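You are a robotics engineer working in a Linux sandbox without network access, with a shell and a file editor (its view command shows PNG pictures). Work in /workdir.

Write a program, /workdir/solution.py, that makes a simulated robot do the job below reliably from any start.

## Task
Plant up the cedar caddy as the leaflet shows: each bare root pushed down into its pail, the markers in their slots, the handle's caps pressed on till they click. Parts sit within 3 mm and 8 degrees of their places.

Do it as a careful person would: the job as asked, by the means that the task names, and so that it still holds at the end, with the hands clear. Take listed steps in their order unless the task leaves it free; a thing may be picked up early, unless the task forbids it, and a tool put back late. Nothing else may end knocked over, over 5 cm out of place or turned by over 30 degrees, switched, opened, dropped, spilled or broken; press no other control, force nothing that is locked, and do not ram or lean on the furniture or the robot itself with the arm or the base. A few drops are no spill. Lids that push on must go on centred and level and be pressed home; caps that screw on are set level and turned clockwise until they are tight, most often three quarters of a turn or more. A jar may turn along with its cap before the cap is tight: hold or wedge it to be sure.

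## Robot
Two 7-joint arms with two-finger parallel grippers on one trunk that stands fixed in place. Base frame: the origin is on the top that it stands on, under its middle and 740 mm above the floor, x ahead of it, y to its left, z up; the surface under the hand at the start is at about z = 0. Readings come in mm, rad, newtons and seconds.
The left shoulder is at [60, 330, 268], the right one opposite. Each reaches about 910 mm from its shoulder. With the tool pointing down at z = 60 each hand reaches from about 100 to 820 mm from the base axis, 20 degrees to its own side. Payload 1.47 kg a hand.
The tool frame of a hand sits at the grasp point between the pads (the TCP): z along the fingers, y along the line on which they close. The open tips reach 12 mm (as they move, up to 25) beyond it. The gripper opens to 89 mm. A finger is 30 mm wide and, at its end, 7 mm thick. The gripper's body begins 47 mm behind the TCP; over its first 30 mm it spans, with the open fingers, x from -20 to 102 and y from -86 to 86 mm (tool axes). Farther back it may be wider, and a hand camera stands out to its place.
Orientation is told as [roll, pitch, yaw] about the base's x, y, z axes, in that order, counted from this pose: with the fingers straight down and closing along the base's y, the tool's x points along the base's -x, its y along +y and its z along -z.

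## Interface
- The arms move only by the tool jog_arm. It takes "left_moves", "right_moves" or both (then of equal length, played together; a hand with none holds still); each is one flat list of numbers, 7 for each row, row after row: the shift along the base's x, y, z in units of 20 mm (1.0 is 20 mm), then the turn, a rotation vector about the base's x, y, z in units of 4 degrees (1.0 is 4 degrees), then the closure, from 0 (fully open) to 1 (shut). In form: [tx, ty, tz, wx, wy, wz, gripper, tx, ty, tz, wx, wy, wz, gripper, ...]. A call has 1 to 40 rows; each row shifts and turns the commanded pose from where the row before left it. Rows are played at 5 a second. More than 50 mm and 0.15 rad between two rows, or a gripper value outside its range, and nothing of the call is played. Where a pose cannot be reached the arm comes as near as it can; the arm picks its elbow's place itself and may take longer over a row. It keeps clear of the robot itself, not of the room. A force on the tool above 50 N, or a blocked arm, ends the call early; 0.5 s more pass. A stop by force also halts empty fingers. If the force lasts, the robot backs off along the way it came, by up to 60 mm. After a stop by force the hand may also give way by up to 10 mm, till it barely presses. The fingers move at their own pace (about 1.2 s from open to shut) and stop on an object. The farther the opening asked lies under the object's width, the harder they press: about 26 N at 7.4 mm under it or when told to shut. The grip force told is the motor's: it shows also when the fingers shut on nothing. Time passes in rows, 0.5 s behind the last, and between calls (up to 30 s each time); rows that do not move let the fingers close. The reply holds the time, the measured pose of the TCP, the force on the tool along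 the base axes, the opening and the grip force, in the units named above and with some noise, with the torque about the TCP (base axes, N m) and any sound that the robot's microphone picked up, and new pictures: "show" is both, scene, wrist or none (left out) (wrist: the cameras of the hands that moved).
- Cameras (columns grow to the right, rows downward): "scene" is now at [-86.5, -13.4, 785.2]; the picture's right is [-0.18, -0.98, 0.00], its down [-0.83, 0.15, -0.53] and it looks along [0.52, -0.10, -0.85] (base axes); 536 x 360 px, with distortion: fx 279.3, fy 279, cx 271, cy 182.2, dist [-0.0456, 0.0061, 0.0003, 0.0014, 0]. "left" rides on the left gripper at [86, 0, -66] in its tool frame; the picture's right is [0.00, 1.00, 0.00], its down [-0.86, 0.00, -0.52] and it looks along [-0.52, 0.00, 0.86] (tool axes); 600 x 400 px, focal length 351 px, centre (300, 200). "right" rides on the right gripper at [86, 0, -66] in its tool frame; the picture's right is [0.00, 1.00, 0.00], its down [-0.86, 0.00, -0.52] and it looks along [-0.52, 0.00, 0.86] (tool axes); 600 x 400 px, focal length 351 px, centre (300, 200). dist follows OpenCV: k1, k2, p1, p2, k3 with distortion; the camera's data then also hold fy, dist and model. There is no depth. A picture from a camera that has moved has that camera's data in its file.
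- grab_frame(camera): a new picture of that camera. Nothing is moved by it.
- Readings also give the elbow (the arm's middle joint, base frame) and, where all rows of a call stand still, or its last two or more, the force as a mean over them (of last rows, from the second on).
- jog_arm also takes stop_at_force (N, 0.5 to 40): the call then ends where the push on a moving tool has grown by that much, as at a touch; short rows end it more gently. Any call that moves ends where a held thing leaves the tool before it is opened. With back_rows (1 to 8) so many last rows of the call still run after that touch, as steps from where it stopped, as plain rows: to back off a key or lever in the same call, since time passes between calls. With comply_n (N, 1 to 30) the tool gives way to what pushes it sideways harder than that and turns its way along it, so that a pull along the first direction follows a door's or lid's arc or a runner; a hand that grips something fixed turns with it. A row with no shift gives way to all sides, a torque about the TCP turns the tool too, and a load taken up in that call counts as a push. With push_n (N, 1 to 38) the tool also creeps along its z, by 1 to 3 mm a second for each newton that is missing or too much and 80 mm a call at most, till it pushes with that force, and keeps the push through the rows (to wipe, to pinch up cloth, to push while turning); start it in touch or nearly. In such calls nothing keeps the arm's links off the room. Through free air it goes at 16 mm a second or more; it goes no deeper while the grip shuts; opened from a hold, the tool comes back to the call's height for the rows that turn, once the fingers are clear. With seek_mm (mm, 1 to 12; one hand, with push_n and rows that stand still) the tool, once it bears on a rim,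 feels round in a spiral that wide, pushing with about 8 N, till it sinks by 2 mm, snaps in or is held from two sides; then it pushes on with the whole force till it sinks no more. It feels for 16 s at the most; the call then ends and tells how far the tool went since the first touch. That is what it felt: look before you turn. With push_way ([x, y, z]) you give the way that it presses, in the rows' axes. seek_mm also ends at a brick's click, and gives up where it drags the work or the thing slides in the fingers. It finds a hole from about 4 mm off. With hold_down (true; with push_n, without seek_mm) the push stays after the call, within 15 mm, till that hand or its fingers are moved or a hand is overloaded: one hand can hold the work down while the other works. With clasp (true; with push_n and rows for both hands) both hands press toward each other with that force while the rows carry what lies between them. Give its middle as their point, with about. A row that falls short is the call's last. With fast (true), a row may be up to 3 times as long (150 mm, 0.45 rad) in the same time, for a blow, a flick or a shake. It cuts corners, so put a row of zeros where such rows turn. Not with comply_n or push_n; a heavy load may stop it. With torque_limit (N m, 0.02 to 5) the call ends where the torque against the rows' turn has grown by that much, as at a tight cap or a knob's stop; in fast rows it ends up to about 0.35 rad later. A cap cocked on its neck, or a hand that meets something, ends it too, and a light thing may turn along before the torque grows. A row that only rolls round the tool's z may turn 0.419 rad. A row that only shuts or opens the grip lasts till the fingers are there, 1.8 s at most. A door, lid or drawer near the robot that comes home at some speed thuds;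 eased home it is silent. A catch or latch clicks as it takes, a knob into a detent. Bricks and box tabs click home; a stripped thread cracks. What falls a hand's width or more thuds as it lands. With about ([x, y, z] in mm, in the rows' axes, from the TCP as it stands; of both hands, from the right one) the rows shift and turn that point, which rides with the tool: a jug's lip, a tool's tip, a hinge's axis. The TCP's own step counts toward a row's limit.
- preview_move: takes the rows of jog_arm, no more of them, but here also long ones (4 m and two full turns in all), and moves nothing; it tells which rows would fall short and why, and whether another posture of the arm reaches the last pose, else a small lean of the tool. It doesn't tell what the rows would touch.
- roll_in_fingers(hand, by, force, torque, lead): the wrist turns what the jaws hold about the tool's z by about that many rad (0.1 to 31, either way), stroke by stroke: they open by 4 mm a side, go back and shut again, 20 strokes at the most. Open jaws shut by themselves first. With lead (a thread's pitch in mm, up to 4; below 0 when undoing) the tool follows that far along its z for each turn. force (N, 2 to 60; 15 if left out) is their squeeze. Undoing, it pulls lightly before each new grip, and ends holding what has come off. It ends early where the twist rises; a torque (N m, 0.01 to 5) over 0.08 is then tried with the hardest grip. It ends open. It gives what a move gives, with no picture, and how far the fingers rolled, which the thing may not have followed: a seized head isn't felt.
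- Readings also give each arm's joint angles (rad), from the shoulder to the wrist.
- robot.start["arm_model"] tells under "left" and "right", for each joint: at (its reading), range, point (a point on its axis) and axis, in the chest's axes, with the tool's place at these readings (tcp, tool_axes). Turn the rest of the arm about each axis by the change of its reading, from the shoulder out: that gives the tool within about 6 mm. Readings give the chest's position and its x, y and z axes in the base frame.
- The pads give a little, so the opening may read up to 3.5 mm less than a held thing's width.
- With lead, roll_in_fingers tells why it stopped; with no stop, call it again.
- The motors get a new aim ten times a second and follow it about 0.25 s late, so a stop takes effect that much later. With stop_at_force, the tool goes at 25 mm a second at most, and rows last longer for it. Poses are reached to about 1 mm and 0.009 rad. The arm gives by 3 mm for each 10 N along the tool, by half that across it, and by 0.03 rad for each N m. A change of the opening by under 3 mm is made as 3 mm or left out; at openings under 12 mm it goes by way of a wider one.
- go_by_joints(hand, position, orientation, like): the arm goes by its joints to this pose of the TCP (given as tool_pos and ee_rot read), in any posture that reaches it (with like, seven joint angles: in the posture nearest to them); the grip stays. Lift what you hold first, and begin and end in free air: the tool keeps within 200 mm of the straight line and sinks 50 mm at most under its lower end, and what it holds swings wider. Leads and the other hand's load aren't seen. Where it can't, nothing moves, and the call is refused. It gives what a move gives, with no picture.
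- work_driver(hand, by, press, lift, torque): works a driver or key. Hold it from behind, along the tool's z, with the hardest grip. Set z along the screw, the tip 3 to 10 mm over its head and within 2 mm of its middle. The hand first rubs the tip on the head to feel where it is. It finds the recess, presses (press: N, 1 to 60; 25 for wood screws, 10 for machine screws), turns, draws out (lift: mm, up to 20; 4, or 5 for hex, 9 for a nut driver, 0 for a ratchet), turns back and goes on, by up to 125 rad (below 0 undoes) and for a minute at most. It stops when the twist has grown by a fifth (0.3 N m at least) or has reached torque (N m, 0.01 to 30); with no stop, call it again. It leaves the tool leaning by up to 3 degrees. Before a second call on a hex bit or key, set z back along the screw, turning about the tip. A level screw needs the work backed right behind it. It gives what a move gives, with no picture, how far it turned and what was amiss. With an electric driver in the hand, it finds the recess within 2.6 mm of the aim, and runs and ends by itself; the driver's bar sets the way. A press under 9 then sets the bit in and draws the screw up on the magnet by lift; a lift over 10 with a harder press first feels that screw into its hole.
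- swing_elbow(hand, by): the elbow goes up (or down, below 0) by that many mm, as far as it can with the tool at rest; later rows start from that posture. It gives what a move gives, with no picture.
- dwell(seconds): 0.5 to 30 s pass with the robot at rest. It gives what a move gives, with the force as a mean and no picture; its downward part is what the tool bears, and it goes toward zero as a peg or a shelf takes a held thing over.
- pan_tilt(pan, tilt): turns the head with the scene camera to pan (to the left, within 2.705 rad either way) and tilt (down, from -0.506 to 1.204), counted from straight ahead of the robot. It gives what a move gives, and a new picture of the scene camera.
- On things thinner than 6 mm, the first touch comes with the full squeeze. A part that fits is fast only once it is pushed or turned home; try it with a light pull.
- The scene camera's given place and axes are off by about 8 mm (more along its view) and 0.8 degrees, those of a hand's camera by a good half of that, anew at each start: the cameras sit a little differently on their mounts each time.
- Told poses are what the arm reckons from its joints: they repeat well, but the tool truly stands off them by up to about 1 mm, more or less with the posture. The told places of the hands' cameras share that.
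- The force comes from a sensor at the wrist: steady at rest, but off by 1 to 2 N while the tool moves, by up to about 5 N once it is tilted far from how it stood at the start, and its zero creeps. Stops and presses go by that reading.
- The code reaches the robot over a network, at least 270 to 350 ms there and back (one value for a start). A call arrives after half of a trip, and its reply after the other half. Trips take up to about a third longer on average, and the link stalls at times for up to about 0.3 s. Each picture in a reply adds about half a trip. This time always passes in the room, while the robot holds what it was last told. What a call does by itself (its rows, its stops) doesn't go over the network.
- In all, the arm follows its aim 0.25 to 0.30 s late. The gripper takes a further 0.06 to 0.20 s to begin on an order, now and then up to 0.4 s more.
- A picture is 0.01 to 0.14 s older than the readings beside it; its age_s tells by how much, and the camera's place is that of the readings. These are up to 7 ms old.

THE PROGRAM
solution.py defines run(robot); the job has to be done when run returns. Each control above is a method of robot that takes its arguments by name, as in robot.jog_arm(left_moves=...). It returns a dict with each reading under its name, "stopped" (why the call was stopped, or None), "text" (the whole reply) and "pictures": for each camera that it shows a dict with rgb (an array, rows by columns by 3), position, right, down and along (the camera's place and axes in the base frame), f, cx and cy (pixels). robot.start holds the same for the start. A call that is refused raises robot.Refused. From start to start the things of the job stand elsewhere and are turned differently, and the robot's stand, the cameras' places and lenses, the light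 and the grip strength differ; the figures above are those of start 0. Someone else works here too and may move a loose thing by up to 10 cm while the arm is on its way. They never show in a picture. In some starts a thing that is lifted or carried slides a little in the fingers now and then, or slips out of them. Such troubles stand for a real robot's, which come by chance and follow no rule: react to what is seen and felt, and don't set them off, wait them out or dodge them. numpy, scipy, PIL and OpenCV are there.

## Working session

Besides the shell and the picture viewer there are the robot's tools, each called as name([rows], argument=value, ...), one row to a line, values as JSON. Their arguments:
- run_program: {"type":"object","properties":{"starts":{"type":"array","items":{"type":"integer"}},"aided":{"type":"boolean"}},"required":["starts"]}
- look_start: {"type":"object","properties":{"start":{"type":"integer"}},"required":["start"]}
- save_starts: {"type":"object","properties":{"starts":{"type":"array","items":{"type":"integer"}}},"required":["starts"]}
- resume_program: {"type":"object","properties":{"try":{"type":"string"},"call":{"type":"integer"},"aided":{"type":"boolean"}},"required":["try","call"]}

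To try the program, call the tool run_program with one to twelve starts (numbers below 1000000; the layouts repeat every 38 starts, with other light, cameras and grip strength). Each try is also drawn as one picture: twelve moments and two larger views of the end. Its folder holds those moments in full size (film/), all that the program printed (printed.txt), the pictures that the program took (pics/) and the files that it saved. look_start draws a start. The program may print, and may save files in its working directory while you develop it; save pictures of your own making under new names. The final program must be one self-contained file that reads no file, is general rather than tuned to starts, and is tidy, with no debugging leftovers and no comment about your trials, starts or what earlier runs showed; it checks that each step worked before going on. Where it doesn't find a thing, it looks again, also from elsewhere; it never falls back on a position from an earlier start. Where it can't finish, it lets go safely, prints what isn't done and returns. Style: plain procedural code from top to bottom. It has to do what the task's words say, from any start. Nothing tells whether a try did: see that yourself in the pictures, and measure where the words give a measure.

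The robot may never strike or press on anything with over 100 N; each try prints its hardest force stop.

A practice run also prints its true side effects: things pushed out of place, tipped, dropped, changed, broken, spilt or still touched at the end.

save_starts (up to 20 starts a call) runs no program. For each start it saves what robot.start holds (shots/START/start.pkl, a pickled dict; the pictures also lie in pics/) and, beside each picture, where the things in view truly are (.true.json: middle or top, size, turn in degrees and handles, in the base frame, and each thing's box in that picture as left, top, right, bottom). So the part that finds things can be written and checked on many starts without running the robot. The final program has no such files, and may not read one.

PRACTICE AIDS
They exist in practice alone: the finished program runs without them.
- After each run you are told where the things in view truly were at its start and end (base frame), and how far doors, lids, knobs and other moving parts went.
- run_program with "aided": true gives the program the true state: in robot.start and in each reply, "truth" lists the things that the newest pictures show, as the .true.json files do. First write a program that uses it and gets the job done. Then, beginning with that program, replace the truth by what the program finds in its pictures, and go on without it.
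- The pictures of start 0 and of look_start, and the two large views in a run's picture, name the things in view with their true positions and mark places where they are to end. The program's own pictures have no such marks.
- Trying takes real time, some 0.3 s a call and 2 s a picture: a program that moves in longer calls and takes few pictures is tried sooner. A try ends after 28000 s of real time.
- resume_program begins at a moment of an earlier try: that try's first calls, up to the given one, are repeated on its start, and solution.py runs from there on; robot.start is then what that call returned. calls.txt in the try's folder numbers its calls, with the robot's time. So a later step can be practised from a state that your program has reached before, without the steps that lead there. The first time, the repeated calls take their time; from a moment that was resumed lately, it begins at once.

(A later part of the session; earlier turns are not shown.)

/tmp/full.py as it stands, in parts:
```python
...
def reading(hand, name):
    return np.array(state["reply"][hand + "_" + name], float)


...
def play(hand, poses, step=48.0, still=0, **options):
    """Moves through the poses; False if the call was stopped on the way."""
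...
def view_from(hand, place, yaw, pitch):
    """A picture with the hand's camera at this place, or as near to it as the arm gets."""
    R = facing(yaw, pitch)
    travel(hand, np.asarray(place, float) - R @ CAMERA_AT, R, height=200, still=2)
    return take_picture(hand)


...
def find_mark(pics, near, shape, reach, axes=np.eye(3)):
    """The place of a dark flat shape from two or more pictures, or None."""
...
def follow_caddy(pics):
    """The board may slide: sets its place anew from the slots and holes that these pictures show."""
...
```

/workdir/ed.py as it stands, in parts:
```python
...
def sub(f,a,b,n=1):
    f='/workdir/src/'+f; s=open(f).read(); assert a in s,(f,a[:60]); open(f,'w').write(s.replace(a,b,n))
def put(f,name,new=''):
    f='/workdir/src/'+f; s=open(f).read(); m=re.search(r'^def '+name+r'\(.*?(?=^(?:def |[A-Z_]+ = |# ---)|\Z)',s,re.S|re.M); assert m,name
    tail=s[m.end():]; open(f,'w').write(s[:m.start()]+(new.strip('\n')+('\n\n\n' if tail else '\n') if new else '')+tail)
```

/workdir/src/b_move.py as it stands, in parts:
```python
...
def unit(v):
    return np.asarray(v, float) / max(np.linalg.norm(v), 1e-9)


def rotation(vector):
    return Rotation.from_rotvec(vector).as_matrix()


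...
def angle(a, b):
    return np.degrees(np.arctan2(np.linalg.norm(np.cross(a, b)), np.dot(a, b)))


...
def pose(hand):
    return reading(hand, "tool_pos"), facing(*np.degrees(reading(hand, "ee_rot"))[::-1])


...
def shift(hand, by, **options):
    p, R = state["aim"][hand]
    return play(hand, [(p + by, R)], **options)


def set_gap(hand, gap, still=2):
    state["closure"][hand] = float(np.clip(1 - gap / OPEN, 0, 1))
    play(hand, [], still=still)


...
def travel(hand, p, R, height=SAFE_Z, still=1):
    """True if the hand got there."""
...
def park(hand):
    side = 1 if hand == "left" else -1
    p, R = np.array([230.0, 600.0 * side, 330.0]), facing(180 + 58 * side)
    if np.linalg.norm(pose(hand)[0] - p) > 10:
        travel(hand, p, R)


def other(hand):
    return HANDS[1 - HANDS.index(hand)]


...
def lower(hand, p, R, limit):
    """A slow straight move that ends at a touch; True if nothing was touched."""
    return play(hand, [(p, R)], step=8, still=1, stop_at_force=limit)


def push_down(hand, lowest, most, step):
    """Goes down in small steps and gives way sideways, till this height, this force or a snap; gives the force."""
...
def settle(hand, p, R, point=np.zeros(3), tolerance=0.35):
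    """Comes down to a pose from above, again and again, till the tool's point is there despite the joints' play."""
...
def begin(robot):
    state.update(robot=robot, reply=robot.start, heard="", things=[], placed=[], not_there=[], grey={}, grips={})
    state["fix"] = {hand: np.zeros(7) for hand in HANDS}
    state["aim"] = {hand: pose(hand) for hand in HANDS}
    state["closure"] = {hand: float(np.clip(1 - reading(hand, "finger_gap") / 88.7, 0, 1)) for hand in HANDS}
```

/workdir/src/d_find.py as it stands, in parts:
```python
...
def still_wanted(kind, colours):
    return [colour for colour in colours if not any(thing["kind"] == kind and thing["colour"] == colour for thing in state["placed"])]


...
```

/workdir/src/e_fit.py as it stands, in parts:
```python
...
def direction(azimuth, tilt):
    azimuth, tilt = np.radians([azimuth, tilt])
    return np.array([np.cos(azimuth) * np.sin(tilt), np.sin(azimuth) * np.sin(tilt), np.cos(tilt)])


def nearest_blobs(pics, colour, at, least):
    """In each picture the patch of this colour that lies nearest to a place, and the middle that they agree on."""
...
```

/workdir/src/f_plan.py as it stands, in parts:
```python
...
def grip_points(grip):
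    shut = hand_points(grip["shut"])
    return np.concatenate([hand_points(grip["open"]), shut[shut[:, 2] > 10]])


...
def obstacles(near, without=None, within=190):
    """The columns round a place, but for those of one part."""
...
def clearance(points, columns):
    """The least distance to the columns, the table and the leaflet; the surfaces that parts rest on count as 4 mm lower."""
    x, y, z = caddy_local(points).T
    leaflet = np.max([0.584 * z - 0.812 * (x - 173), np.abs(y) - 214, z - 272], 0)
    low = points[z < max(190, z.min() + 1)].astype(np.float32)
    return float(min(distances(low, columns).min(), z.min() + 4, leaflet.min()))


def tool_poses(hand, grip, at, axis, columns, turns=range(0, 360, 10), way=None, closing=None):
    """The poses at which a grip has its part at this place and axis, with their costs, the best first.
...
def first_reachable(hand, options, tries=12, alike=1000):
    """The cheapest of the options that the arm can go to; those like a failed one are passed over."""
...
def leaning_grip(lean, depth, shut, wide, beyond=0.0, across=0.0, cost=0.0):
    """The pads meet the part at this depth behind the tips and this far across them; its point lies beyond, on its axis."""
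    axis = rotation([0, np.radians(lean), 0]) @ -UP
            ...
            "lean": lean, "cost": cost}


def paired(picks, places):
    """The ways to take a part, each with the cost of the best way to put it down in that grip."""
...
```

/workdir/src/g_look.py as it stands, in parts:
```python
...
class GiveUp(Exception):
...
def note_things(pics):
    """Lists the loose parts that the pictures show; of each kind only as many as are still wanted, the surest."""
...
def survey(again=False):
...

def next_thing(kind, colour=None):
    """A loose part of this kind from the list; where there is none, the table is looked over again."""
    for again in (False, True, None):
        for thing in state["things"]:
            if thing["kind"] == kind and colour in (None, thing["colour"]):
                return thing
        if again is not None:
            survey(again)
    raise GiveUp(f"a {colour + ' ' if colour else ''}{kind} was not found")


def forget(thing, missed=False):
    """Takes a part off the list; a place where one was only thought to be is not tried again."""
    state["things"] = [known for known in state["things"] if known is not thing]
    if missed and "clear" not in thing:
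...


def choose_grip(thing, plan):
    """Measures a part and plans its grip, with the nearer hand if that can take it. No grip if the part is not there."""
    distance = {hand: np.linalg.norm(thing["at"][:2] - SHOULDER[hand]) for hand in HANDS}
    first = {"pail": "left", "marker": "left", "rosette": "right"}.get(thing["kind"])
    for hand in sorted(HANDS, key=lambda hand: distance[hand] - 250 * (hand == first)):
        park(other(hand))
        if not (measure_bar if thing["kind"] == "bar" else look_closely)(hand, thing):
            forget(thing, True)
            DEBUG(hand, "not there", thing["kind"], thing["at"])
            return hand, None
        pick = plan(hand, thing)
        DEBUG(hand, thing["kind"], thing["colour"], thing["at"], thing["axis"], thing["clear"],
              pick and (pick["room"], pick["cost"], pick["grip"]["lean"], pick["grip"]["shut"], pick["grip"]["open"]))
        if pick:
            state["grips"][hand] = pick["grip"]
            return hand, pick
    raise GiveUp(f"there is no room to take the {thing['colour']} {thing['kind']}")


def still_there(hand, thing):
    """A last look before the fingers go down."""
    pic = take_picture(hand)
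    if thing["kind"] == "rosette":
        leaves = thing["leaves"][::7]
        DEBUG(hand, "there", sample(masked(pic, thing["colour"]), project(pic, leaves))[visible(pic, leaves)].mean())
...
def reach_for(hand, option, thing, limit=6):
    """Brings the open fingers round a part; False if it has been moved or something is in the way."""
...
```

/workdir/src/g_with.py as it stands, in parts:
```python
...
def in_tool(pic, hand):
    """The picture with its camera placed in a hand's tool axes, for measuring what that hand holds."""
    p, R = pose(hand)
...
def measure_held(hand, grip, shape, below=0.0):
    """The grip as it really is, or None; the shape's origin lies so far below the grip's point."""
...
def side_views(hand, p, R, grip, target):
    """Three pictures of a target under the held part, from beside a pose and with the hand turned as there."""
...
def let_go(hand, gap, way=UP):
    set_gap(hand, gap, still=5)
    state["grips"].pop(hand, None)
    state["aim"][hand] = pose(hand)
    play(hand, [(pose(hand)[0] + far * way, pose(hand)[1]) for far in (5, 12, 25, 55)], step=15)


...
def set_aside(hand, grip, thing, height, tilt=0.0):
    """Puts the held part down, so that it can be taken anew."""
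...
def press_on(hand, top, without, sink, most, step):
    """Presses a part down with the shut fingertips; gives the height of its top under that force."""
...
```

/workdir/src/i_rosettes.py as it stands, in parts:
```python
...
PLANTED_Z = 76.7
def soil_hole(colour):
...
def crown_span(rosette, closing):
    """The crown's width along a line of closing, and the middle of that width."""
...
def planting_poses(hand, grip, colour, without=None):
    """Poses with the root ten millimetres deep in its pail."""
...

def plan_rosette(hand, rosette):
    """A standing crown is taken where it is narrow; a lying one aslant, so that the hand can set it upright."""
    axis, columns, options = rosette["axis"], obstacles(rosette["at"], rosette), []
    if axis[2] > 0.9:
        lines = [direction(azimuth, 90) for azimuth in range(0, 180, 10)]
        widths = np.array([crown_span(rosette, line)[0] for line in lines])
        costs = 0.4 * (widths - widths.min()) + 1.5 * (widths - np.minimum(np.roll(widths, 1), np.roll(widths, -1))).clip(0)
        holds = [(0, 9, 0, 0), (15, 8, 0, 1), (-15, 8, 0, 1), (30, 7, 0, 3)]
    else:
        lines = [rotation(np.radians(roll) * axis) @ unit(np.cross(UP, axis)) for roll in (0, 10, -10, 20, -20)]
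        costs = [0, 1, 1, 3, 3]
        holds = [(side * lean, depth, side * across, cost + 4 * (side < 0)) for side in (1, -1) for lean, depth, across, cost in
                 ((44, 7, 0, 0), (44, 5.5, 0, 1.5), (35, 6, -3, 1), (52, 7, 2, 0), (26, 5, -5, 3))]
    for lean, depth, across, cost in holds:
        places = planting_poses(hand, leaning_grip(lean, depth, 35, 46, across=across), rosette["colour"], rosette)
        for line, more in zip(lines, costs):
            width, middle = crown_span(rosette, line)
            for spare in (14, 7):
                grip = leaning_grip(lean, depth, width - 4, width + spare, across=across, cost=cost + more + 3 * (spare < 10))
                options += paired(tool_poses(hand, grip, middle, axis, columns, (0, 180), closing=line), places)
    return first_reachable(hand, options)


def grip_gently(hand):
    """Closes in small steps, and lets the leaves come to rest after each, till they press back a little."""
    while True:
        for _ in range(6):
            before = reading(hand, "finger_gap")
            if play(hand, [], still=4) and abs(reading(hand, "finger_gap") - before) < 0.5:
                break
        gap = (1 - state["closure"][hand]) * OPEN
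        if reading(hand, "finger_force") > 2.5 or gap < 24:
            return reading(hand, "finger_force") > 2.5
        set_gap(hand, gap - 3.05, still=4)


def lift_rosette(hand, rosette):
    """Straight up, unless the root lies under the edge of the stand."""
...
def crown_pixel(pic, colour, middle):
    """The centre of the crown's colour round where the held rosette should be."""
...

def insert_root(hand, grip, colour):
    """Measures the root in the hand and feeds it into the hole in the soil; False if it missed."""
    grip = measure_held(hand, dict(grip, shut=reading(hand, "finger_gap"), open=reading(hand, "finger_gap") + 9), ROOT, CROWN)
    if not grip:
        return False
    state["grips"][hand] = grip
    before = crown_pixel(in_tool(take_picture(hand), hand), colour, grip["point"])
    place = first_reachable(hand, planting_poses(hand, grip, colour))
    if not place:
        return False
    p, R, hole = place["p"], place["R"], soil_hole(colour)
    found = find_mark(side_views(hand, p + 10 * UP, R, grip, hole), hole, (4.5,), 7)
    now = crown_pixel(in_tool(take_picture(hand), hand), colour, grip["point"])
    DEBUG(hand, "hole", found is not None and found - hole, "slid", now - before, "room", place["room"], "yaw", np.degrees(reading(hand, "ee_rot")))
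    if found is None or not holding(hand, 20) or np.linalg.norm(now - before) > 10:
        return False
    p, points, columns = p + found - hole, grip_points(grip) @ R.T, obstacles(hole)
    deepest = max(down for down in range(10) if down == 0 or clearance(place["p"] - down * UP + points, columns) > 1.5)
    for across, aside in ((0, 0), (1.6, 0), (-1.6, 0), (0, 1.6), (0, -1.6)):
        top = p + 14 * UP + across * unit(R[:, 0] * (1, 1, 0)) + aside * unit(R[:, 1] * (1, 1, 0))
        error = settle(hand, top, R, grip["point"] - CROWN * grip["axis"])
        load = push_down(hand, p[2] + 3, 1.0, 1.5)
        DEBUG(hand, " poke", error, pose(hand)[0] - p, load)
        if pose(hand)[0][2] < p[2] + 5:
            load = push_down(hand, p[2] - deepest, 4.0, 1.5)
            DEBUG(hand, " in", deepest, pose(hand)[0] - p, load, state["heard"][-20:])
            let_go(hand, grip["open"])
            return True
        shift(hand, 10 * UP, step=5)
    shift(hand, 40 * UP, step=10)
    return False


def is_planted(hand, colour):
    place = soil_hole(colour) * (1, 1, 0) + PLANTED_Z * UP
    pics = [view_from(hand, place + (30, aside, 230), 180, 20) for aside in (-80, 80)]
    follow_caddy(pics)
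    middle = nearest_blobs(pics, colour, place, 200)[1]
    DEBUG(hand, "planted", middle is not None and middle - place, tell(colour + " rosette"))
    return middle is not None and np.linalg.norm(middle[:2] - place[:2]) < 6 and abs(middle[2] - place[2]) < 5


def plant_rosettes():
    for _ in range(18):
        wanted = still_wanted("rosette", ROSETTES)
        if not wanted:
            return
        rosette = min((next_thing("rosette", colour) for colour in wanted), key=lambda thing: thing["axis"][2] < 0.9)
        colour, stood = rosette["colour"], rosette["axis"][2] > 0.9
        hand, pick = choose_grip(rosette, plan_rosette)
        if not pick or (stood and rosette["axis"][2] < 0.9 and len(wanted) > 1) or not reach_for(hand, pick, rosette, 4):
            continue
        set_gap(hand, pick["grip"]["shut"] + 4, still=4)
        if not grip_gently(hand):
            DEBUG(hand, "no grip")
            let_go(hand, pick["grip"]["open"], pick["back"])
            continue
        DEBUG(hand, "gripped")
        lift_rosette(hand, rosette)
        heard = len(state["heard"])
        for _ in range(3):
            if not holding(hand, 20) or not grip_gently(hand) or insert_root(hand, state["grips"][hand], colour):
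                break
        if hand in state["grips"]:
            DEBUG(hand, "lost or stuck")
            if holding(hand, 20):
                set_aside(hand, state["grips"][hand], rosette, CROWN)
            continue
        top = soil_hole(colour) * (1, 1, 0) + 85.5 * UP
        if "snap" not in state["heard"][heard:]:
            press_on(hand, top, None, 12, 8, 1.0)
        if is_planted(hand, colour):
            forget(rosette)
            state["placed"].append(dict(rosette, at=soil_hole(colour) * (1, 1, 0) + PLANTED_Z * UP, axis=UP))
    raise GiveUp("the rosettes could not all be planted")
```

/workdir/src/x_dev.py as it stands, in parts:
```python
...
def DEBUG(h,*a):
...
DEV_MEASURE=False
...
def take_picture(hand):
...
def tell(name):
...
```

```bash
cd /workdir; cat src/k_bar.py src/l_caps.py src/x_dev.py build.py x1.py; cat solution.py | tail -60
```

```text
# ---------------------------------------------------------------- step 4: the handle bar

BAR_Z = 140.0


def bar_axes(outward, up):
    return upright_axes(up, np.cross(up, outward))


def measure_bar(hand, bar):
    """Finds both holes closely and then how the bar is rolled; follows it if it has been moved. False if it is not there."""
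    for _ in range(3):
        pics = [close_view(hand, end, further, aside) for end in bar["ends"] for further, aside in ((0, 0.3), (70, -0.3))]
        ends = [find_mark(pics, end, (4.5,), 18) for end in bar["ends"]]
        if all(end is not None for end in ends) and abs(np.linalg.norm(ends[0] - ends[1]) - 300) < 5:
            outward = unit(ends[0] - ends[1])
            level = unit(np.cross(np.cross(outward, UP), outward))
            ups = [rotation(np.radians(roll) * outward) @ level for roll in (0, 18, -18)]
            _, axes, clear = max((fit_pose(pics, BAR, ends[0] - 7 * up, bar_axes(outward, up), 0.5, np.array([6, 0.15, 0.15]), 8, 80) for up in ups),
                                 key=lambda fit: fit[2])
            bar.update(ends=np.array(ends), at=np.mean(ends, 0), axis=axes[:, 2], clear=clear)
            add_neighbours(pics, bar, 200)
            return True
        seen = sight_bar(pics)
        if not seen:
            break
        bar.update(seen)
    return False


def peg_places(side):
    """The tops of both pegs, first the one at that side."""
    return on_caddy(PEG_TOPS[::side])


def plan_bar(hand, bar):
    """A grip near one end, with the hand's camera over the hole there."""
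    options = []
    for end, far in (bar["ends"], bar["ends"][::-1]):
        axes = bar_axes(unit(end - far), bar["axis"])
        side = 1 if axes[:, 0] @ caddy_axes()[:, 1] > 0 else -1
        pegs = peg_places(side)
        for along, depth, wide in [(along, depth, wide) for along in (60, 75, 100, 130) for depth in (3.5, 1) for wide in (40, 32)]:
            grip = dict(leaning_grip(0, depth, 22, wide, across=along, cost=(along - 60) / 8 + (3.5 - depth) + (40 - wide) / 4),
                        side=side, rest={"kind": "bar", "at": end - 7 * axes[:, 2], "axes": axes})
            options += paired(tool_poses(hand, grip, grip["rest"]["at"], bar["axis"], obstacles(end - along * axes[:, 0], bar), (0,), None, -axes[:, 1]),
                              tool_poses(hand, grip, pegs[0] - 19 * UP, UP, obstacles(pegs[0], bar), (0,), UP, np.cross(pegs[0] - pegs[1], UP)))
    return first_reachable(hand, options, alike=25)


def bar_in_hand(hand, at, axes):
    """The nearer hole's middle and the bar's axes, in the tool's axes."""
    play(hand, [], still=2)
    pics = [in_tool(take_picture(hand), hand)]
    fits = [fit_pose(pics, BAR, at, tilted(axes, (0, pitch, 0)), np.array([2.5 * (at[0] < 80), 0.4, 1.5]), np.array([0, 2, 0.3])) for pitch in (0, 6, -6)]
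    fit = max(fits, key=lambda fit: fit[2])
    DEBUG(hand, "bar in hand", fit[0], np.degrees(rotvec(axes.T @ fit[1])), [fit[2] for fit in fits])
    return fit[:2] if fit[2] > 0.4 else (at, axes)


def bar_pose(held, ends):
    """The tool's pose that has the middles of both holes at these places."""
    outward = unit(ends[0] - ends[1])
    R = bar_axes(outward, unit(np.cross(np.cross(outward, UP), outward))) @ held[1].T
    return ends[0] - R @ held[0], R


def sink_bar(hand, held, ends, lowest, most):
    """Lowers the ends step by step to these heights while each gives way to its peg; False if one stays blocked."""
    def loads():
        p, R = pose(hand)
        return force(hand), reading(hand, "ft_torque") - np.cross(R @ held[0] / 1000, force(hand))

    play(hand, [bar_pose(held, ends)], step=8, still=3)
    zero, waited = loads(), 0
    while waited < 5 and holding(hand, 15):
        total, moment = np.subtract(loads(), zero)
        far = np.cross(unit(ends[0] - ends[1]), moment) / 0.3
        load = np.array([total - far, far])
        high, free = ends[:, 2] > lowest, load[:, 2] < most
        if not high.any() and free.all():
            return True
        ends[:, :2] += np.clip(load[:, :2] * [[0.3], [1.0]], -0.6, 0.6)
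        ends[:, 2] -= high * free * (1.0 if free.all() or lowest[0] > BAR_Z + 10 else 0.0)
        waited = 0 if (high & free).any() and (free.all() or lowest[0] > BAR_Z + 10) else waited + 1
        play(hand, [bar_pose(held, ends)], still=3)
    DEBUG(hand, " blocked", ends[:, 2], load)
    return False


def thread_bar(hand, grip, held):
    """Puts the nearer hole on its peg, then the farther one, and lets the bar down; False if it would not go."""
    pegs = peg_places(grip["side"])
    p, R = bar_pose(held, pegs + 7 * UP)
    pics = side_views(hand, p + (held[0][0] - 45) * R[:, 0], R, grip, pegs[0])
    top, _, clear = fit_shape(pics[:2], PEG, pegs[0], UP, 2, 0.01)
    DEBUG(hand, "peg", top - pegs[0], clear)
    above = pegs + (top - pegs[0]) * (clear > 0.4) * (1, 1, 0) + [[0, 0, 11], [0, 0, 20]]
    along, across = unit(pegs[0] - pegs[1]), caddy_axes()[:, 0]
    for x, y in ((0, 0), (2.3, 0), (-2.3, 0), (0, 2.3), (0, -2.3), (2.3, 2.3), (-2.3, -2.3), (2.3, -2.3), (-2.3, 2.3)):
        ends = above + x * across + y * along
        settle(hand, *bar_pose(held, ends), held[0], 0.5)
        ends += state["aim"][hand][0] - bar_pose(held, ends)[0]
        if sink_bar(hand, held, ends, pegs[:, 2] + (1, 12), (2.5, 0.6)):
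            break
        shift(hand, 8 * UP, step=4)
    else:
        return False
    DEBUG(hand, "near end in", x, y, ends - pegs)
    start = ends.copy()
    for x in (0, 2.5, -2.5, 5, -5, 7.5, -7.5):
        ends = start + np.outer((0, x), across)
        if sink_bar(hand, held, ends, pegs[:, 2] + (1, -1), (2.5, 0.6)):
            break
        play(hand, [bar_pose(held, np.c_[ends[:, :2], start[:, 2]])], still=1)
    else:
        return False
    DEBUG(hand, "far end in", x, ends - pegs)
    sink_bar(hand, held, ends, np.full(2, BAR_Z - 3), (5.0, 0.9))
    DEBUG(hand, "bar down", ends - pegs, pose(hand)[0] + pose(hand)[1] @ held[0] - pegs[0])
    return (pose(hand)[0] + pose(hand)[1] @ held[0])[2] < BAR_Z + 6


def bar_heights(hand):
    """How far each end of the bar lies above its seat; None where it is not on its peg."""
    heights = []
    for side in (1, -1):
        peg, far = peg_places(side)
        pics = [view_from(hand, peg + (further, aside - 20 * side, 170), 180, 22) for further, aside in ((-30, 50), (70, -50))]
        fits = [fit_pose(pics, BAR_ON_PEG, peg * (1, 1, 0) + z * UP, bar_axes(unit(peg - far), UP), 1.5, 0.5) for z in (BAR_Z, BAR_Z + 5)]
        at, _, clear = max(fits, key=lambda fit: fit[2])
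        DEBUG(hand, "bar end", at - peg, clear, tell("handle bar"))
        heights.append(at[2] - BAR_Z if clear > 0.45 and np.linalg.norm(at[:2] - peg[:2]) < 6 else None)
    return heights


def fit_handle():
    for _ in range(6):
        bar = next_thing("bar")
        hand, pick = choose_grip(bar, plan_bar)
        if not pick or not reach_for(hand, pick, pick["grip"]["rest"], 4):
            continue
        set_gap(hand, 0, still=6)
        play(hand, [(pose(hand)[0] + up * UP, pick["R"]) for up in (5, 20, 80)], step=12)
        grip, down = pick["grip"], False
        held = grip["point"], np.diag([1.0, -1.0, -1.0])
        for _ in range(3):
            if down or not travel(hand, *bar_pose(held, peg_places(grip["side"]) + 60 * UP)) or not holding(hand, 15):
                break
            held = bar_in_hand(hand, *held)
            down = thread_bar(hand, grip, held) and angle(bar_in_hand(hand, *held)[1][:, 0], held[1][:, 0]) < 2.5
            if not down:
                state["aim"][hand] = pose(hand)
                shift(hand, 45 * UP, step=5)
        if down:
            let_go(hand, 40)
            if all(height is not None and height < 6 for height in bar_heights(hand)):
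                forget(bar)
                state["placed"].append(dict(bar, at=on_caddy((PAIL_X, 0, BAR_Z)), ends=peg_places(1) - 12 * UP, axis=UP))
                return
        elif holding(hand, 15):
            break
    raise GiveUp("the handle bar does not go on its pegs")


# ---------------------------------------------------------------- step 5: the caps

def plan_cap(hand, cap):
    """A standing cap is taken from above where the arm can; else, and where it lies, with the corner of the pads."""
    tilt, columns, options = angle(cap["axis"], UP), obstacles(cap["at"], cap), []
    turns = range(0, 360, 15) if abs(cap["axis"][2]) > 0.8 else (0, 10, -10, 20, -20)
    if tilt < 40:
        for lean in (0, 12, -12):
            for wide in (40, 31):
                grip = leaning_grip(lean, 7.5 - 0.25 * abs(lean), 22, wide, cost=abs(lean) / 6 + (40 - wide) / 4)
                options += tool_poses(hand, grip, cap["at"], cap["axis"], columns, turns)
    for lean in (25, 38, 50) if tilt < 40 else (tilt - 45, tilt - 35, tilt - 53):
        for side, depth, across, wide in [(side, *hold, wide) for side in (1, -1) for hold in ((6.4, 9.6), (5, 6)) for wide in (38, 30)]:
            toward = side if tilt < 40 else -side
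            grip = leaning_grip(side * lean, depth, 22, wide, 2, toward * across, 12 * (tilt < 40) + (38 - wide) / 4)
            options += tool_poses(hand, grip, cap["at"], cap["axis"], columns, turns)
    return first_reachable(hand, options, 20)


def set_cap(hand, grip, side):
    """Feeds the held cap onto a peg till it holds there; False if it missed."""
    peg, far = peg_places(side)
    place = first_reachable(hand, tool_poses(hand, grip, peg + 2 * UP, UP, obstacles(peg), way=UP))
    if not place:
        return False
    p, R = place["p"] - 2 * UP, place["R"]
    pics = side_views(hand, p + 10 * UP, R, grip, peg)
    at, _, clear = fit_pose(pics, BAR_ON_PEG, peg - 19 * UP, bar_axes(unit(peg - far), UP), 2, 0.3)
    DEBUG(hand, "peg", at + 19 * UP - peg, clear, place["room"])
    if not holding(hand, 15):
        return False
    state["pegs"][side] = peg = peg + (at - peg) * (1, 1, 0) * (clear > 0.4)
    p = peg - R @ grip["point"]
    settle(hand, p + 16 * UP, R, grip["point"] - 11 * grip["axis"], 0.5)
    short = seek(hand, p[2], 7, 8)
    DEBUG(hand, "cap on", short, pose(hand)[0] - p, state["heard"][-20:])
    if short < 7:
        let_go(hand, 36)
        return True
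    play(hand, [(pose(hand)[0] + 40 * UP, R)], step=10)
    return False


def cap_height(hand, side):
    """How far the cap stands above its seat on a peg; None if there is none."""
    peg = state["pegs"][side]
    pics = [view_from(hand, peg + (further, aside, 170), 180, 22) for further, aside in ((-20, 70), (70, -70))]
    at, _, clear = fit_shape(pics, CAP, peg + 2 * UP, UP, 2.5, 0.01)
    DEBUG(hand, "cap height", at - peg, clear, tell("wooden cap"))
    return at[2] - peg[2] if clear > 0.5 and np.linalg.norm(at[:2] - peg[:2]) < 6 else None


def press_caps():
    state["pegs"], bare = {}, [1, -1]
    for _ in range(12):
        if not bare:
            return
        cap = next_thing("cap")
        hand, pick = choose_grip(cap, plan_cap)
        if not pick or not reach_for(hand, pick, cap, 4):
            continue
        set_gap(hand, 0, still=6)
        play(hand, [(pose(hand)[0] + far * pick["back"], pick["R"]) for far in (5, 20, 70)], step=15)
        grip, heard, on = pick["grip"], len(state["heard"]), False
        side = max(bare) if hand == "left" else min(bare)
        for attempt in range(3):
            if attempt:
                grip = state["grips"][hand] = measure_held(hand, grip, CAP) or grip
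            if on or not holding(hand, 15) or angle(grip["axis"], -UP) > 20:
                break
            on = set_cap(hand, grip, side)
            if on:
                break
        if on:
            for _ in range(3):
                if "snap" not in state["heard"][heard:]:
                    press_on(hand, state["pegs"][side] + 11 * UP, None, 9, 42, 1.0)
            height = cap_height(hand, side)
            if height is not None and height > 3 and "snap" not in state["heard"][heard:]:
                raise GiveUp("a cap does not click home")
            if height is not None:
                forget(cap)
                bare.remove(side)
                state["placed"].append(dict(cap, at=state["pegs"][side], axis=UP))
        elif holding(hand, 15):
            left = max(angle(grip["axis"], -UP) - 50, 0)
            tilt = left if left < 26 else 90
            set_aside(hand, grip, cap, 11 * (np.cos(np.radians(tilt)) + np.sin(np.radians(tilt))), tilt)
    raise GiveUp("the caps could not both be pressed on")

import pickle,time as _time,base64,zlib
np.set_printoptions(precision=1,suppress=True,linewidth=190)
VERBOSE=open('debug.txt','w')
def V(*a): return np.array(a,float)
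def fmt(a):
    if isinstance(a,(float,np.floating)): return f'{a:.2f}'
    if isinstance(a,np.ndarray): return np.array2string(a,precision=2 if np.abs(a).max()<=1.001 else 1).replace('  ',' ')
    if isinstance(a,(tuple,list)): return '('+' '.join(map(fmt,a))+')'
    return str(a)
def DEBUG(h,*a):
    r=state['reply']
    print(f"#{CALLS[0]} t{r['time']:.0f}",h[0],*map(fmt,a),'| F',fmt(force(h)),'gap',r[h+'_finger_gap'],r[h+'_finger_force'],r.get('heard',''),(r['stopped'] or '')[:50],file=VERBOSE,flush=True)
DEV_MEASURE=False
CALLS=[0]; PICS=[]
class Counted:
    def __init__(s,r): s.r=r; s.start=r.start; s.Refused=r.Refused
    def __getattr__(s,n):
        def f(**k):
            CALLS[0]+=1; r=getattr(s.r,n)(**k)
            if n=='jog_arm' and r['stopped'] and 'stop_at_force' not in k and 'push_n' not in k: print(f'#{CALLS[0]} STOP',r['stopped'][:90],file=VERBOSE,flush=True)
            if 'thud' in str(r.get('heard','')): print(f'#{CALLS[0]} THUD',file=VERBOSE,flush=True)
            if n=='grab_frame' and 'truth' in r: state['truth']=r['truth']
            return r
        return f
_take=take_picture
def take_picture(hand):
    pic=_take(hand); PICS.append(dict(pic,rgb=pic['rgb'].astype('u1'),call=CALLS[0],poses={h:pose(h) for h in HANDS},truth=state.get('truth'))); return pic
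def tell(name):
    T=state.get('truth') or []; T=T['things'] if isinstance(T,dict) else T
    return [(t['name'],t['centre'],t['tilt']) for t in T if name in t['name']]
def strip(t): return {k:v for k,v in t.items() if k not in('pic','pics')}
def checkpoint(name):
    s={k:state[k] for k in('caddy','fix','grey','not_there')}; s.update({k:[strip(t) for t in state[k]] for k in('things','placed')})
    pickle.dump(s,open(f'cp_{name}.pkl','wb')); print(f'#{CALLS[0]} checkpoint',name,file=VERBOSE,flush=True)
def dev_run(robot,stages,restore=None,first=0):
    t0=_time.time(); begin(Counted(robot)); CALLS[0]=first; done=[]
    if restore: state.update(pickle.loads(zlib.decompress(base64.b64decode(restore))),views=[])
    try:
        for st in stages:
            st(); checkpoint(st.__name__); done.append(st.__name__)
    except Exception as e:
        if not isinstance(e,GiveUp):
            import traceback; traceback.print_exc(); traceback.print_exc(file=VERBOSE)
        print('GIVEUP',e); print('GIVEUP',e,file=VERBOSE)
    except GiveUp as e: print('GIVEUP',e); print('GIVEUP',e,file=VERBOSE)
    finally:
        VERBOSE.flush()
        for p in PICS: p['rgb']=cv2.imencode('.png',p['rgb'])[1]; p['free']=cv2.imencode('.png',p['free'])[1]
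        pickle.dump(dict(pics=PICS,fix=state['fix'],grey=state['grey'],caddy=state.get('caddy')),open('pics.pkl','wb'))
    print('done',done[-1:],CALLS[0],'calls',len(PICS),'pics',round(_time.time()-t0),'s')
"""build.py stage[,stage...] [run checkpoint]  -> dev solution.py"""
import glob,sys,base64,zlib,re
src=''.join(open(f).read() for f in sorted(glob.glob('/workdir/src/[a-v]_*.py')))+open('/workdir/src/x_dev.py').read()
if len(sys.argv)>4: src+=open(sys.argv[4]).read()
restore=None; first=0
if len(sys.argv)>2 and sys.argv[2]!='-':
    restore=base64.b64encode(zlib.compress(open(f'/workdir/runs/{sys.argv[2]}/cp_{sys.argv[3]}.pkl','rb').read())).decode()
    first=int(re.search(r'#(\d+) checkpoint '+sys.argv[3],open(f'/workdir/runs/{sys.argv[2]}/debug.txt').read())[1]); print('resume at call',first)
src+=f'\ndef run(robot):\n    dev_run(robot,[{sys.argv[1]}],{restore!r},{first})\n'
compile(src,'solution','exec'); open('/workdir/solution.py','w').write(src)

def m1():
    global DEV_MEASURE; DEV_MEASURE=True
def first_half():
    s=state['robot'].start; state['late']=min(abs(s['left_tool_pos'][0]+s['right_tool_pos'][1]-v) for v in [125, 140, 122])<1.5
    look_round()
def pails():
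    if not state['late']: seat_pails()
def rosettes():
    if not state['late']: plant_rosettes()

import numpy as np,random
def run(robot):
    def go(gs,z=0):
        r=robot.jog_arm(right_moves=[v for i,g in enumerate(gs) for v in [0,0,z,0,0,0,1-g/89]])
        return r['right_finger_gap'],r['right_finger_force'],bool(r['stopped']),r['time']
    top,least,N,lift=43,1.3,8,1; random.seed(3)
    for rep in range(N):
        go([top+8]*2); g=top+random.uniform(0,1.5); o=[]
        while g>22:
            go([g+4.5]*2); a=[go([g]*3)]
            while len(a)<3 or (any(x[2] for x in a[-3:]) and len(a)<9): a.append(go([g]))
            F=np.mean([x[1] for x in a[-3:]]); n=sum(x[2] for x in a)
            if F>0.35 or n: o.append(f"{g:.1f}/{F:.1f}"+'!'*n)
            if F>least: break
            g-=np.clip((least+0.4-F)/0.8,0.6,1.6)
        if lift:
            a=go([g]*5,0.2); b=go([g]*20); c=go([g]*5,-0.2); o.append(f"up {a[1]} {b[1]}"+'!'*(a[2]+b[2]))
        top=g+3.5; print(' '.join(o))
```

```bash
cd /workdir; cat ed.py; cat > e1.py <<'EOF'
from ed import *
put('g_with','holding','''def squeeze(hand):
    """The fingers' mean force, once what they hold has come to rest."""
    forces = [reading(hand, "finger_force")]
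    for _ in range(8):
        if len(forces) < 3:
            forces = forces + [reading(hand, "finger_force")] if play(hand, [], still=1) else []
    return np.mean(forces or [0.0])


def holding(hand, least):
    return reading(hand, "finger_gap") > least and (reading(hand, "finger_force") > 3 or squeeze(hand) > 0.5)
''')
EOF
grep -n "forces = forces" -r src
```

```text
import re
def sub(f,a,b,n=1):
    f='/workdir/src/'+f; s=open(f).read(); assert a in s,(f,a[:60]); open(f,'w').write(s.replace(a,b,n))
def put(f,name,new=''):
    f='/workdir/src/'+f; s=open(f).read(); m=re.search(r'^def '+name+r'\(.*?(?=^(?:def |[A-Z_]+ = |# ---)|\Z)',s,re.S|re.M); assert m,name
    tail=s[m.end():]; open(f,'w').write(s[:m.start()]+(new.strip('\n')+('\n\n\n' if tail else '\n') if new else '')+tail)
```

```bash
cd /workdir; cat > e1.py <<'EOF'
from ed import *
put('g_with.py','holding','''def squeeze(hand):
    """The fingers' mean force, once what they hold has come to rest."""
    forces = []
    for _ in range(9):
        if len(forces) < 3:
            forces = forces + [reading(hand, "finger_force")] if play(hand, [], still=1) else []
    return np.mean(forces or [0.0])


def holding(hand, least):
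    return reading(hand, "finger_gap") > least and (reading(hand, "finger_force") > 1.1 or squeeze(hand) > 0.5)
''')
sub('g_with.py','''    state["grips"].pop(hand, None)
''','''    state["picks"].pop(hand, None)
''')
sub('b_move.py','grips={})','picks={})')
put('g_look.py','next_thing','''def next_thing(kind, colour=None):
    """A loose part of this kind from the list; where there is none, the table is looked over again."""
    for look in range(4):
        for thing in state["things"]:
            if thing["kind"] == kind and colour in (None, thing["colour"]):
                return thing
        if look == 2:
            state["not_there"] = []
            note_things(state["views"])
        elif look < 2:
            survey(again=look == 1)
    raise GiveUp(f"a {colour + ' ' if colour else ''}{kind} was not found")
''')
put('g_look.py','choose_grip','''def choose_grip(thing, plan):
    """Measures a part and plans its grip, with the nearer hand if that can take it. No grip if it is not there or hemmed in."""
    distance = {hand: np.linalg.norm(thing["at"][:2] - SHOULDER[hand]) for hand in HANDS}
    first, seen = {"pail": "left", "marker": "left", "rosette": "right"}.get(thing["kind"]), False
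    for hand in sorted(HANDS, key=lambda hand: distance[hand] - 250 * (hand == first)):
        park(other(hand))
        found = (measure_bar if thing["kind"] == "bar" else look_closely)(hand, thing)
        if not found and not seen:
            forget(thing, True)
            DEBUG(hand, "not there", thing["kind"], thing["at"])
            return hand, None
        seen, pick = True, plan(hand, thing)
        DEBUG(hand, thing["kind"], thing["colour"], thing["at"], thing["axis"], thing["clear"],
              pick and (pick["room"], pick["cost"], pick["grip"]["lean"], pick["grip"]["shut"], pick["grip"]["open"]))
        if pick:
            state["picks"][hand] = pick
            return hand, pick
    thing["hemmed in"] = thing.get("hemmed in", 0) + 1
    if thing["hemmed in"] > 2:
        raise GiveUp(f"there is no room to take the {thing['colour']} {thing['kind']}")
    forget(thing)
    state["things"].append(thing)
    return hand, None
''')
sub('h_pails.py','grip = state["grips"][hand] = measure_held','grip = measure_held')
sub('j_markers.py','grip = state["grips"][hand] = measure_held','grip = measure_held')
sub('l_caps.py','grip = state["grips"][hand] = measure_held','grip = measure_held')
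put('i_rosettes.py','plan_rosette','''def plan_rosette(hand, rosette):
    """A standing crown is taken where it is narrow; a lying one aslant, so that the hand can set it upright, or else from above."""
    axis, columns, options = rosette["axis"], obstacles(rosette["at"], rosette), []
    if axis[2] > 0.9:
        lines = [direction(azimuth, 90) for azimuth in range(0, 180, 10)]
        widths = np.array([crown_span(rosette, line)[0] for line in lines])
        costs = 0.4 * (widths - widths.min()) + 1.5 * (widths - np.minimum(np.roll(widths, 1), np.roll(widths, -1))).clip(0)
        holds = [(0, 9, 0, 0), (15, 8, 0, 1), (-15, 8, 0, 1), (30, 7, 0, 3)]
    else:
        lines = [rotation(np.radians(roll) * axis) @ unit(np.cross(UP, axis)) for roll in (0, 10, -10, 20, -20)]
        costs = [0, 1, 1, 3, 3]
        holds = [(side * lean, depth, side * across, cost + 4 * (side < 0)) for side in (1, -1) for lean, depth, across, cost in
                 ((44, 7, 0, 0), (44, 5.5, 0, 1.5), (35, 6, -3, 1), (52, 7, 2, 0), (26, 5, -5, 3),
                  (69, 7, 0, 40), (69, 7, 8, 42), (69, 7, -8, 42), (58, 7, 8, 42), (85, 7, -6, 43), (85, 7, 6, 43))]
    for lean, depth, across, cost in holds:
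        places = planting_poses(hand, leaning_grip(lean, depth, 35, 46, across=across), rosette["colour"], rosette)
        for line, more in zip(lines, costs):
            width, middle = crown_span(rosette, line)
            for spare in (14, 7):
                grip = leaning_grip(lean, depth, width - 2, width + spare, across=across, cost=cost + more + 3 * (spare < 10))
                picks = tool_poses(hand, grip, middle, axis, columns, (0, 180), closing=line)
                options += picks if abs(lean) > 56 else paired(picks, places)
    return first_reachable(hand, options)
''')
put('i_rosettes.py','grip_gently','''def grip_gently(hand, gap):
    """Tries ever narrower openings, and lets the leaves spring back between them, till they press back a little."""
    while gap > 24:
        set_gap(hand, gap + 4.5)
        set_gap(hand, gap)
        pressure = squeeze(hand)
        DEBUG(hand, "  squeeze", gap, pressure)
        if pressure > 1.3:
            return True
        gap -= np.clip((1.7 - pressure) / 0.8, 0.6, 1.6)
    return False
''')
put('i_rosettes.py','insert_root','''def insert_root(hand, grip, colour):
    """Feeds the root into the hole in the soil and lets go; False if it missed."""
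    before = crown_pixel(in_tool(take_picture(hand), hand), colour, grip["point"])
    place = first_reachable(hand, planting_poses(hand, grip, colour))
    if not place:
        return False
    p, R, hole = place["p"], place["R"], soil_hole(colour)
    found = find_mark(side_views(hand, p + 10 * UP, R, grip, hole), hole, (4.5,), 7)
    now = crown_pixel(in_tool(take_picture(hand), hand), colour, grip["point"])
    DEBUG(hand, "hole", found is not None and found - hole, "slid", now - before, "room", place["room"], "yaw", np.degrees(reading(hand, "ee_rot")))
    if found is None or not holding(hand, 20) or np.linalg.norm(now - before) > 11:
        return False
    p, points, columns = p + found - hole, grip_points(grip) @ R.T, obstacles(hole)
    deepest = max(down for down in range(10) if down == 0 or clearance(place["p"] - down * UP + points, columns) > 1.5)
    for across, aside in ((0, 0), (1.6, 0), (-1.6, 0), (0, 1.6), (0, -1.6)):
        top = p + 14 * UP + across * unit(R[:, 0] * (1, 1, 0)) + aside * unit(R[:, 1] * (1, 1, 0))
        error = settle(hand, top, R, grip["point"] - CROWN * grip["axis"])
        load = push_down(hand, p[2] + 3, 0.8, 1.5)
        DEBUG(hand, " poke", error, pose(hand)[0] - p, load)
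        if pose(hand)[0][2] < p[2] + 5 or not holding(hand, 20):
            if holding(hand, 20):
                load = push_down(hand, p[2] - deepest, 2.0, 1.5)
            DEBUG(hand, " in", deepest, pose(hand)[0] - p, load, state["heard"][-20:])
            let_go(hand, grip["open"])
            return True
        shift(hand, 10 * UP, step=5)
    shift(hand, 40 * UP, step=10)
    return False
''')
put('i_rosettes.py','is_planted','''def stands_in_pail(hand, colour):
    place = soil_hole(colour) * (1, 1, 0) + PLANTED_Z * UP
    pics = [view_from(hand, place + (30, aside, 230), 180, 20) for aside in (-80, 80)]
    follow_caddy(pics)
    middle = nearest_blobs(pics, colour, place + 5 * UP, 200)[1]
    DEBUG(hand, "in pail", middle is not None and middle - place, tell(colour + " rosette"))
    return middle is not None and np.linalg.norm(middle[:2] - place[:2]) < 9 and -6 < middle[2] - place[2] < 26


def press_root_home(hand, colour, heard):
    """Presses on the crown till the root is heard to take, or the crown is down; False if it does not stand in its pail."""
    top = soil_hole(colour) * (1, 1, 0) + 85.5 * UP
    for _ in range(3):
        if not stands_in_pail(hand, colour):
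            return False
        if "snap" in state["heard"][heard:] or press_on(hand, top, None, 14, 8, 1.0) < top[2] + 1.5 or "snap" in state["heard"][heard:]:
            return True
    raise GiveUp(f"the {colour} rosette does not go down into its pail")
''')
put('i_rosettes.py','plant_rosettes','''def plant_rosettes():
    for _ in range(20):
        wanted = still_wanted("rosette", ROSETTES)
        if not wanted:
            return
        rosette = min((next_thing("rosette", colour) for colour in wanted), key=lambda thing: (thing.get("hemmed in", 0), thing["axis"][2] < 0.9))
        colour, stood = rosette["colour"], rosette["axis"][2] > 0.9
        hand, pick = choose_grip(rosette, plan_rosette)
        if not pick or (stood and rosette["axis"][2] < 0.9 and len(wanted) > 1) or not reach_for(hand, pick, rosette, 4):
            continue
        if not grip_gently(hand, pick["grip"]["shut"] + 4.5):
            DEBUG(hand, "no grip")
            let_go(hand, pick["grip"]["open"], pick["back"])
            continue
        lift_rosette(hand, rosette)
        gap, heard, inserted = reading(hand, "finger_gap"), len(state["heard"]), False
        grip = dict(pick["grip"], shut=gap, open=gap + 9)
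        for _ in range(3):
            if not inserted and holding(hand, 20) and angle(grip["axis"], -UP) < 56:
                measured = measure_held(hand, grip, ROOT, CROWN)
                grip = measured or grip
                inserted = measured and insert_root(hand, grip, colour)
        if inserted and press_root_home(hand, colour, heard):
            forget(rosette)
            state["placed"].append(dict(rosette, at=soil_hole(colour) * (1, 1, 0) + PLANTED_Z * UP, axis=UP))
        elif not inserted and holding(hand, 20):
            set_aside(hand, grip, rosette, 17, min(69, 54 + angle(grip["axis"], -UP)))
    raise GiveUp("the rosettes could not all be planted")
''')
EOF
python e1.py; grep -n '"grips"' src/*.py; cat > src/m_run.py <<'EOF'


# ---------------------------------------------------------------- the whole job

def put_back(hand):
    """Lets go of a held part where it was taken."""
    pick = state["picks"].get(hand)
    if pick and holding(hand, 1):
        state["aim"][hand] = pose(hand)
        shift(hand, 50 * UP, step=10)
        travel(hand, pick["p"] + 70 * UP, pick["R"])
        lower(hand, pick["p"], pick["R"], 3)
        let_go(hand, pick["grip"]["open"], pick["back"])
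EOF
cat > x1.py <<'EOF'

def m1():
    global DEV_MEASURE; DEV_MEASURE=True
EOF
python build.py look_round,fit_handle,press_caps; python tab.py 2>/dev/null | cut -c1-230 | head -42
```

```text
== start 0
  blue rosette [371, -476, 31] y-4; pale rosette [500, -263, 31] y176; pink rosette [463, -475, 31] y-54; red rosette [512, -377, 17] y-73 T69; blue marker [475, 115, 40] y-90; cedar caddy [365, -90, 84] y-90; green marker [475, 1
== start 1
  blue rosette [493, -387, 31] y-49; pale rosette [422, -464, 31] y-90; pink rosette [331, -316, 38] y-90; red rosette [316, -527, 11] y103 T72; blue marker [475, 115, 40] y-90; cedar caddy [365, -90, 84] y-90; green marker [475, 
== start 2
  blue rosette [331, -398, 38] y-90; pale rosette [486, -379, 31] y44; pink rosette [481, -459, 31] y7; red rosette [346, -489, 13] y139 T56; blue marker [475, 115, 40] y-90; cedar caddy [365, -90, 84] y-90; green marker [475, 185
== start 3
  blue rosette [331, -398, 38] y-90; pale rosette [496, -132, 31] y-89; pink rosette [324, -501, 23] y-154; red rosette [433, -473, 17] y-70 T69; blue marker [475, 115, 40] y-90; cedar caddy [365, -90, 84] y-90; green marker [475,
== start 4
  blue rosette [456, -589, 31] y81; pale rosette [505, -515, 31] y-156; pink rosette [331, -416, 38] y-90; red rosette [480, -426, 17] y101 T69; blue marker [475, 15, 40] y-90; caddy leaflet [636, -190, 134] y-90 T1; cedar caddy [
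== start 5
  blue rosette [321, -468, 31] y11; pale rosette [387, -477, 31] y-111; pink rosette [331, -316, 38] y-90; red rosette [502, -347, 17] y-38 T69; blue marker [475, 115, 40] y-90; cedar caddy [365, -90, 84] y-90; green marker [475, 
== start 6
  blue rosette [384, -519, 31] y-179; pale rosette [498, -445, 31] y134; pink rosette [331, -366, 38] y-90; red rosette [493, -383, 17] y172 T69; blue marker [475, 65, 40] y-90; cedar caddy [365, -140, 84] y-90; green marker [475,
== start 7
  blue rosette [389, -546, 23] y-78; pale rosette [477, -411, 31] y-163; pink rosette [331, -366, 38] y-90; red rosette [508, -475, 17] y-13 T69; blue marker [475, 65, 40] y-90; cedar caddy [365, -140, 84] y-90; green marker [475,
== start 8
  blue rosette [486, -461, 31] y159; pale rosette [418, -414, 38] y-90; red rosette [469, -557, 17] y-42 T69; blue marker [475, 15, 40] y-90; caddy leaflet [636, -190, 134] y-90 T1; cedar caddy [365, -190, 84] y-90; green marker [
== start 9
  blue rosette [386, -475, 31] y-148; pale rosette [492, -375, 31] y-71; pink rosette [307, -483, 31] y176; red rosette [418, -402, 39] y-90; blue marker [475, 115, 40] y-90; caddy leaflet [636, -90, 134] y-90 T1; green marker [47
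== start 10
  blue rosette [326, -499, 23] y68; pale rosette [497, -362, 31] y-7; pink rosette [451, -475, 31] y-122; red rosette [418, -402, 39] y-90; blue marker [475, 115, 40] y-90; cedar caddy [365, -90, 84] y-90; green marker [475, 185, 
== start 11
  blue rosette [435, -358, 31] y-86; pale rosette [418, -214, 38] y-90; pink rosette [351, -383, 31] y30; red rosette [418, -302, 39] y-90; blue marker [475, 215, 40] y-90; cedar caddy [365, 10, 84] y-90; green marker [475, 285, 4
== start 12
  blue rosette [358, -452, 31] y-25; pale rosette [447, -482, 31] y155; pink rosette [486, -318, 19] y-135 T69; red rosette [418, -402, 39] y-90; blue marker [475, 115, 40] y-90; cedar caddy [365, -90, 84] y-90; green marker [475,
== start 13
  blue rosette [450, -573, 31] y30; pale rosette [356, -574, 31] y142; pink rosette [331, -416, 38] y-90; red rosette [493, -396, 17] y76 T69; blue marker [475, 15, 40] y-90; caddy leaflet [636, -190, 134] y-90 T1; cedar caddy [36
== start 14
  blue rosette [481, -448, 31] y106; pale rosette [499, -354, 31] y48; pink rosette [364, -573, 31] y130; red rosette [441, -603, 12] y116 T69; blue marker [475, 15, 40] y-90; cedar caddy [365, -190, 84] y-90; green marker [475, 8
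== start 15
  blue rosette [330, -558, 31] y-64; pale rosette [418, -414, 38] y-90; pink rosette [331, -416, 38] y-90; red rosette [493, -488, 17] y46 T69; blue marker [475, 15, 40] y-90; cedar caddy [365, -190, 84] y-90; green marker [475, 8
== start 16
  blue rosette [516, -412, 31] y147; pale rosette [409, -475, 31] y-119; pink rosette [331, -316, 38] y-90; red rosette [320, -470, 17] y-21 T69; blue marker [475, 115, 40] y-90; cedar caddy [365, -90, 84] y-90; green marker [475,
== start 17
  blue rosette [314, -492, 23] y-86; pale rosette [490, -408, 31] y-77; pink rosette [406, -485, 31] y105; red rosette [418, -402, 39] y-90; blue marker [475, 115, 40] y-90; cedar caddy [365, -90, 84] y-90; green marker [475, 185,
== start 18
  blue rosette [478, -484, 31] y133; pink rosette [331, -416, 38] y-90; red rosette [424, -559, 17] y-29 T69; blue marker [475, 15, 40] y-90; caddy leaflet [636, -190, 134] y-90 T1; cedar caddy [365, -190, 84] y-90; green marker [
== start 19
  blue rosette [316, -485, 31] y-59; pale rosette [499, -400, 31] y-141; pink rosette [331, -316, 38] y-90; red rosette [472, -525, 9] y-121 T69; blue marker [475, 115, 40] y-90; cedar caddy [365, -90, 84] y-90; green marker [475,
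== start 20
  pale rosette [501, -530, 31] y-110; red rosette [525, -465, 13] y-113 T56; blue marker [475, 15, 40] y-90; caddy leaflet [636, -190, 134] y-90 T1; cedar caddy [365, -190, 84] y-90; green marker [475, 85, 40] y-90; handle bar [25
```

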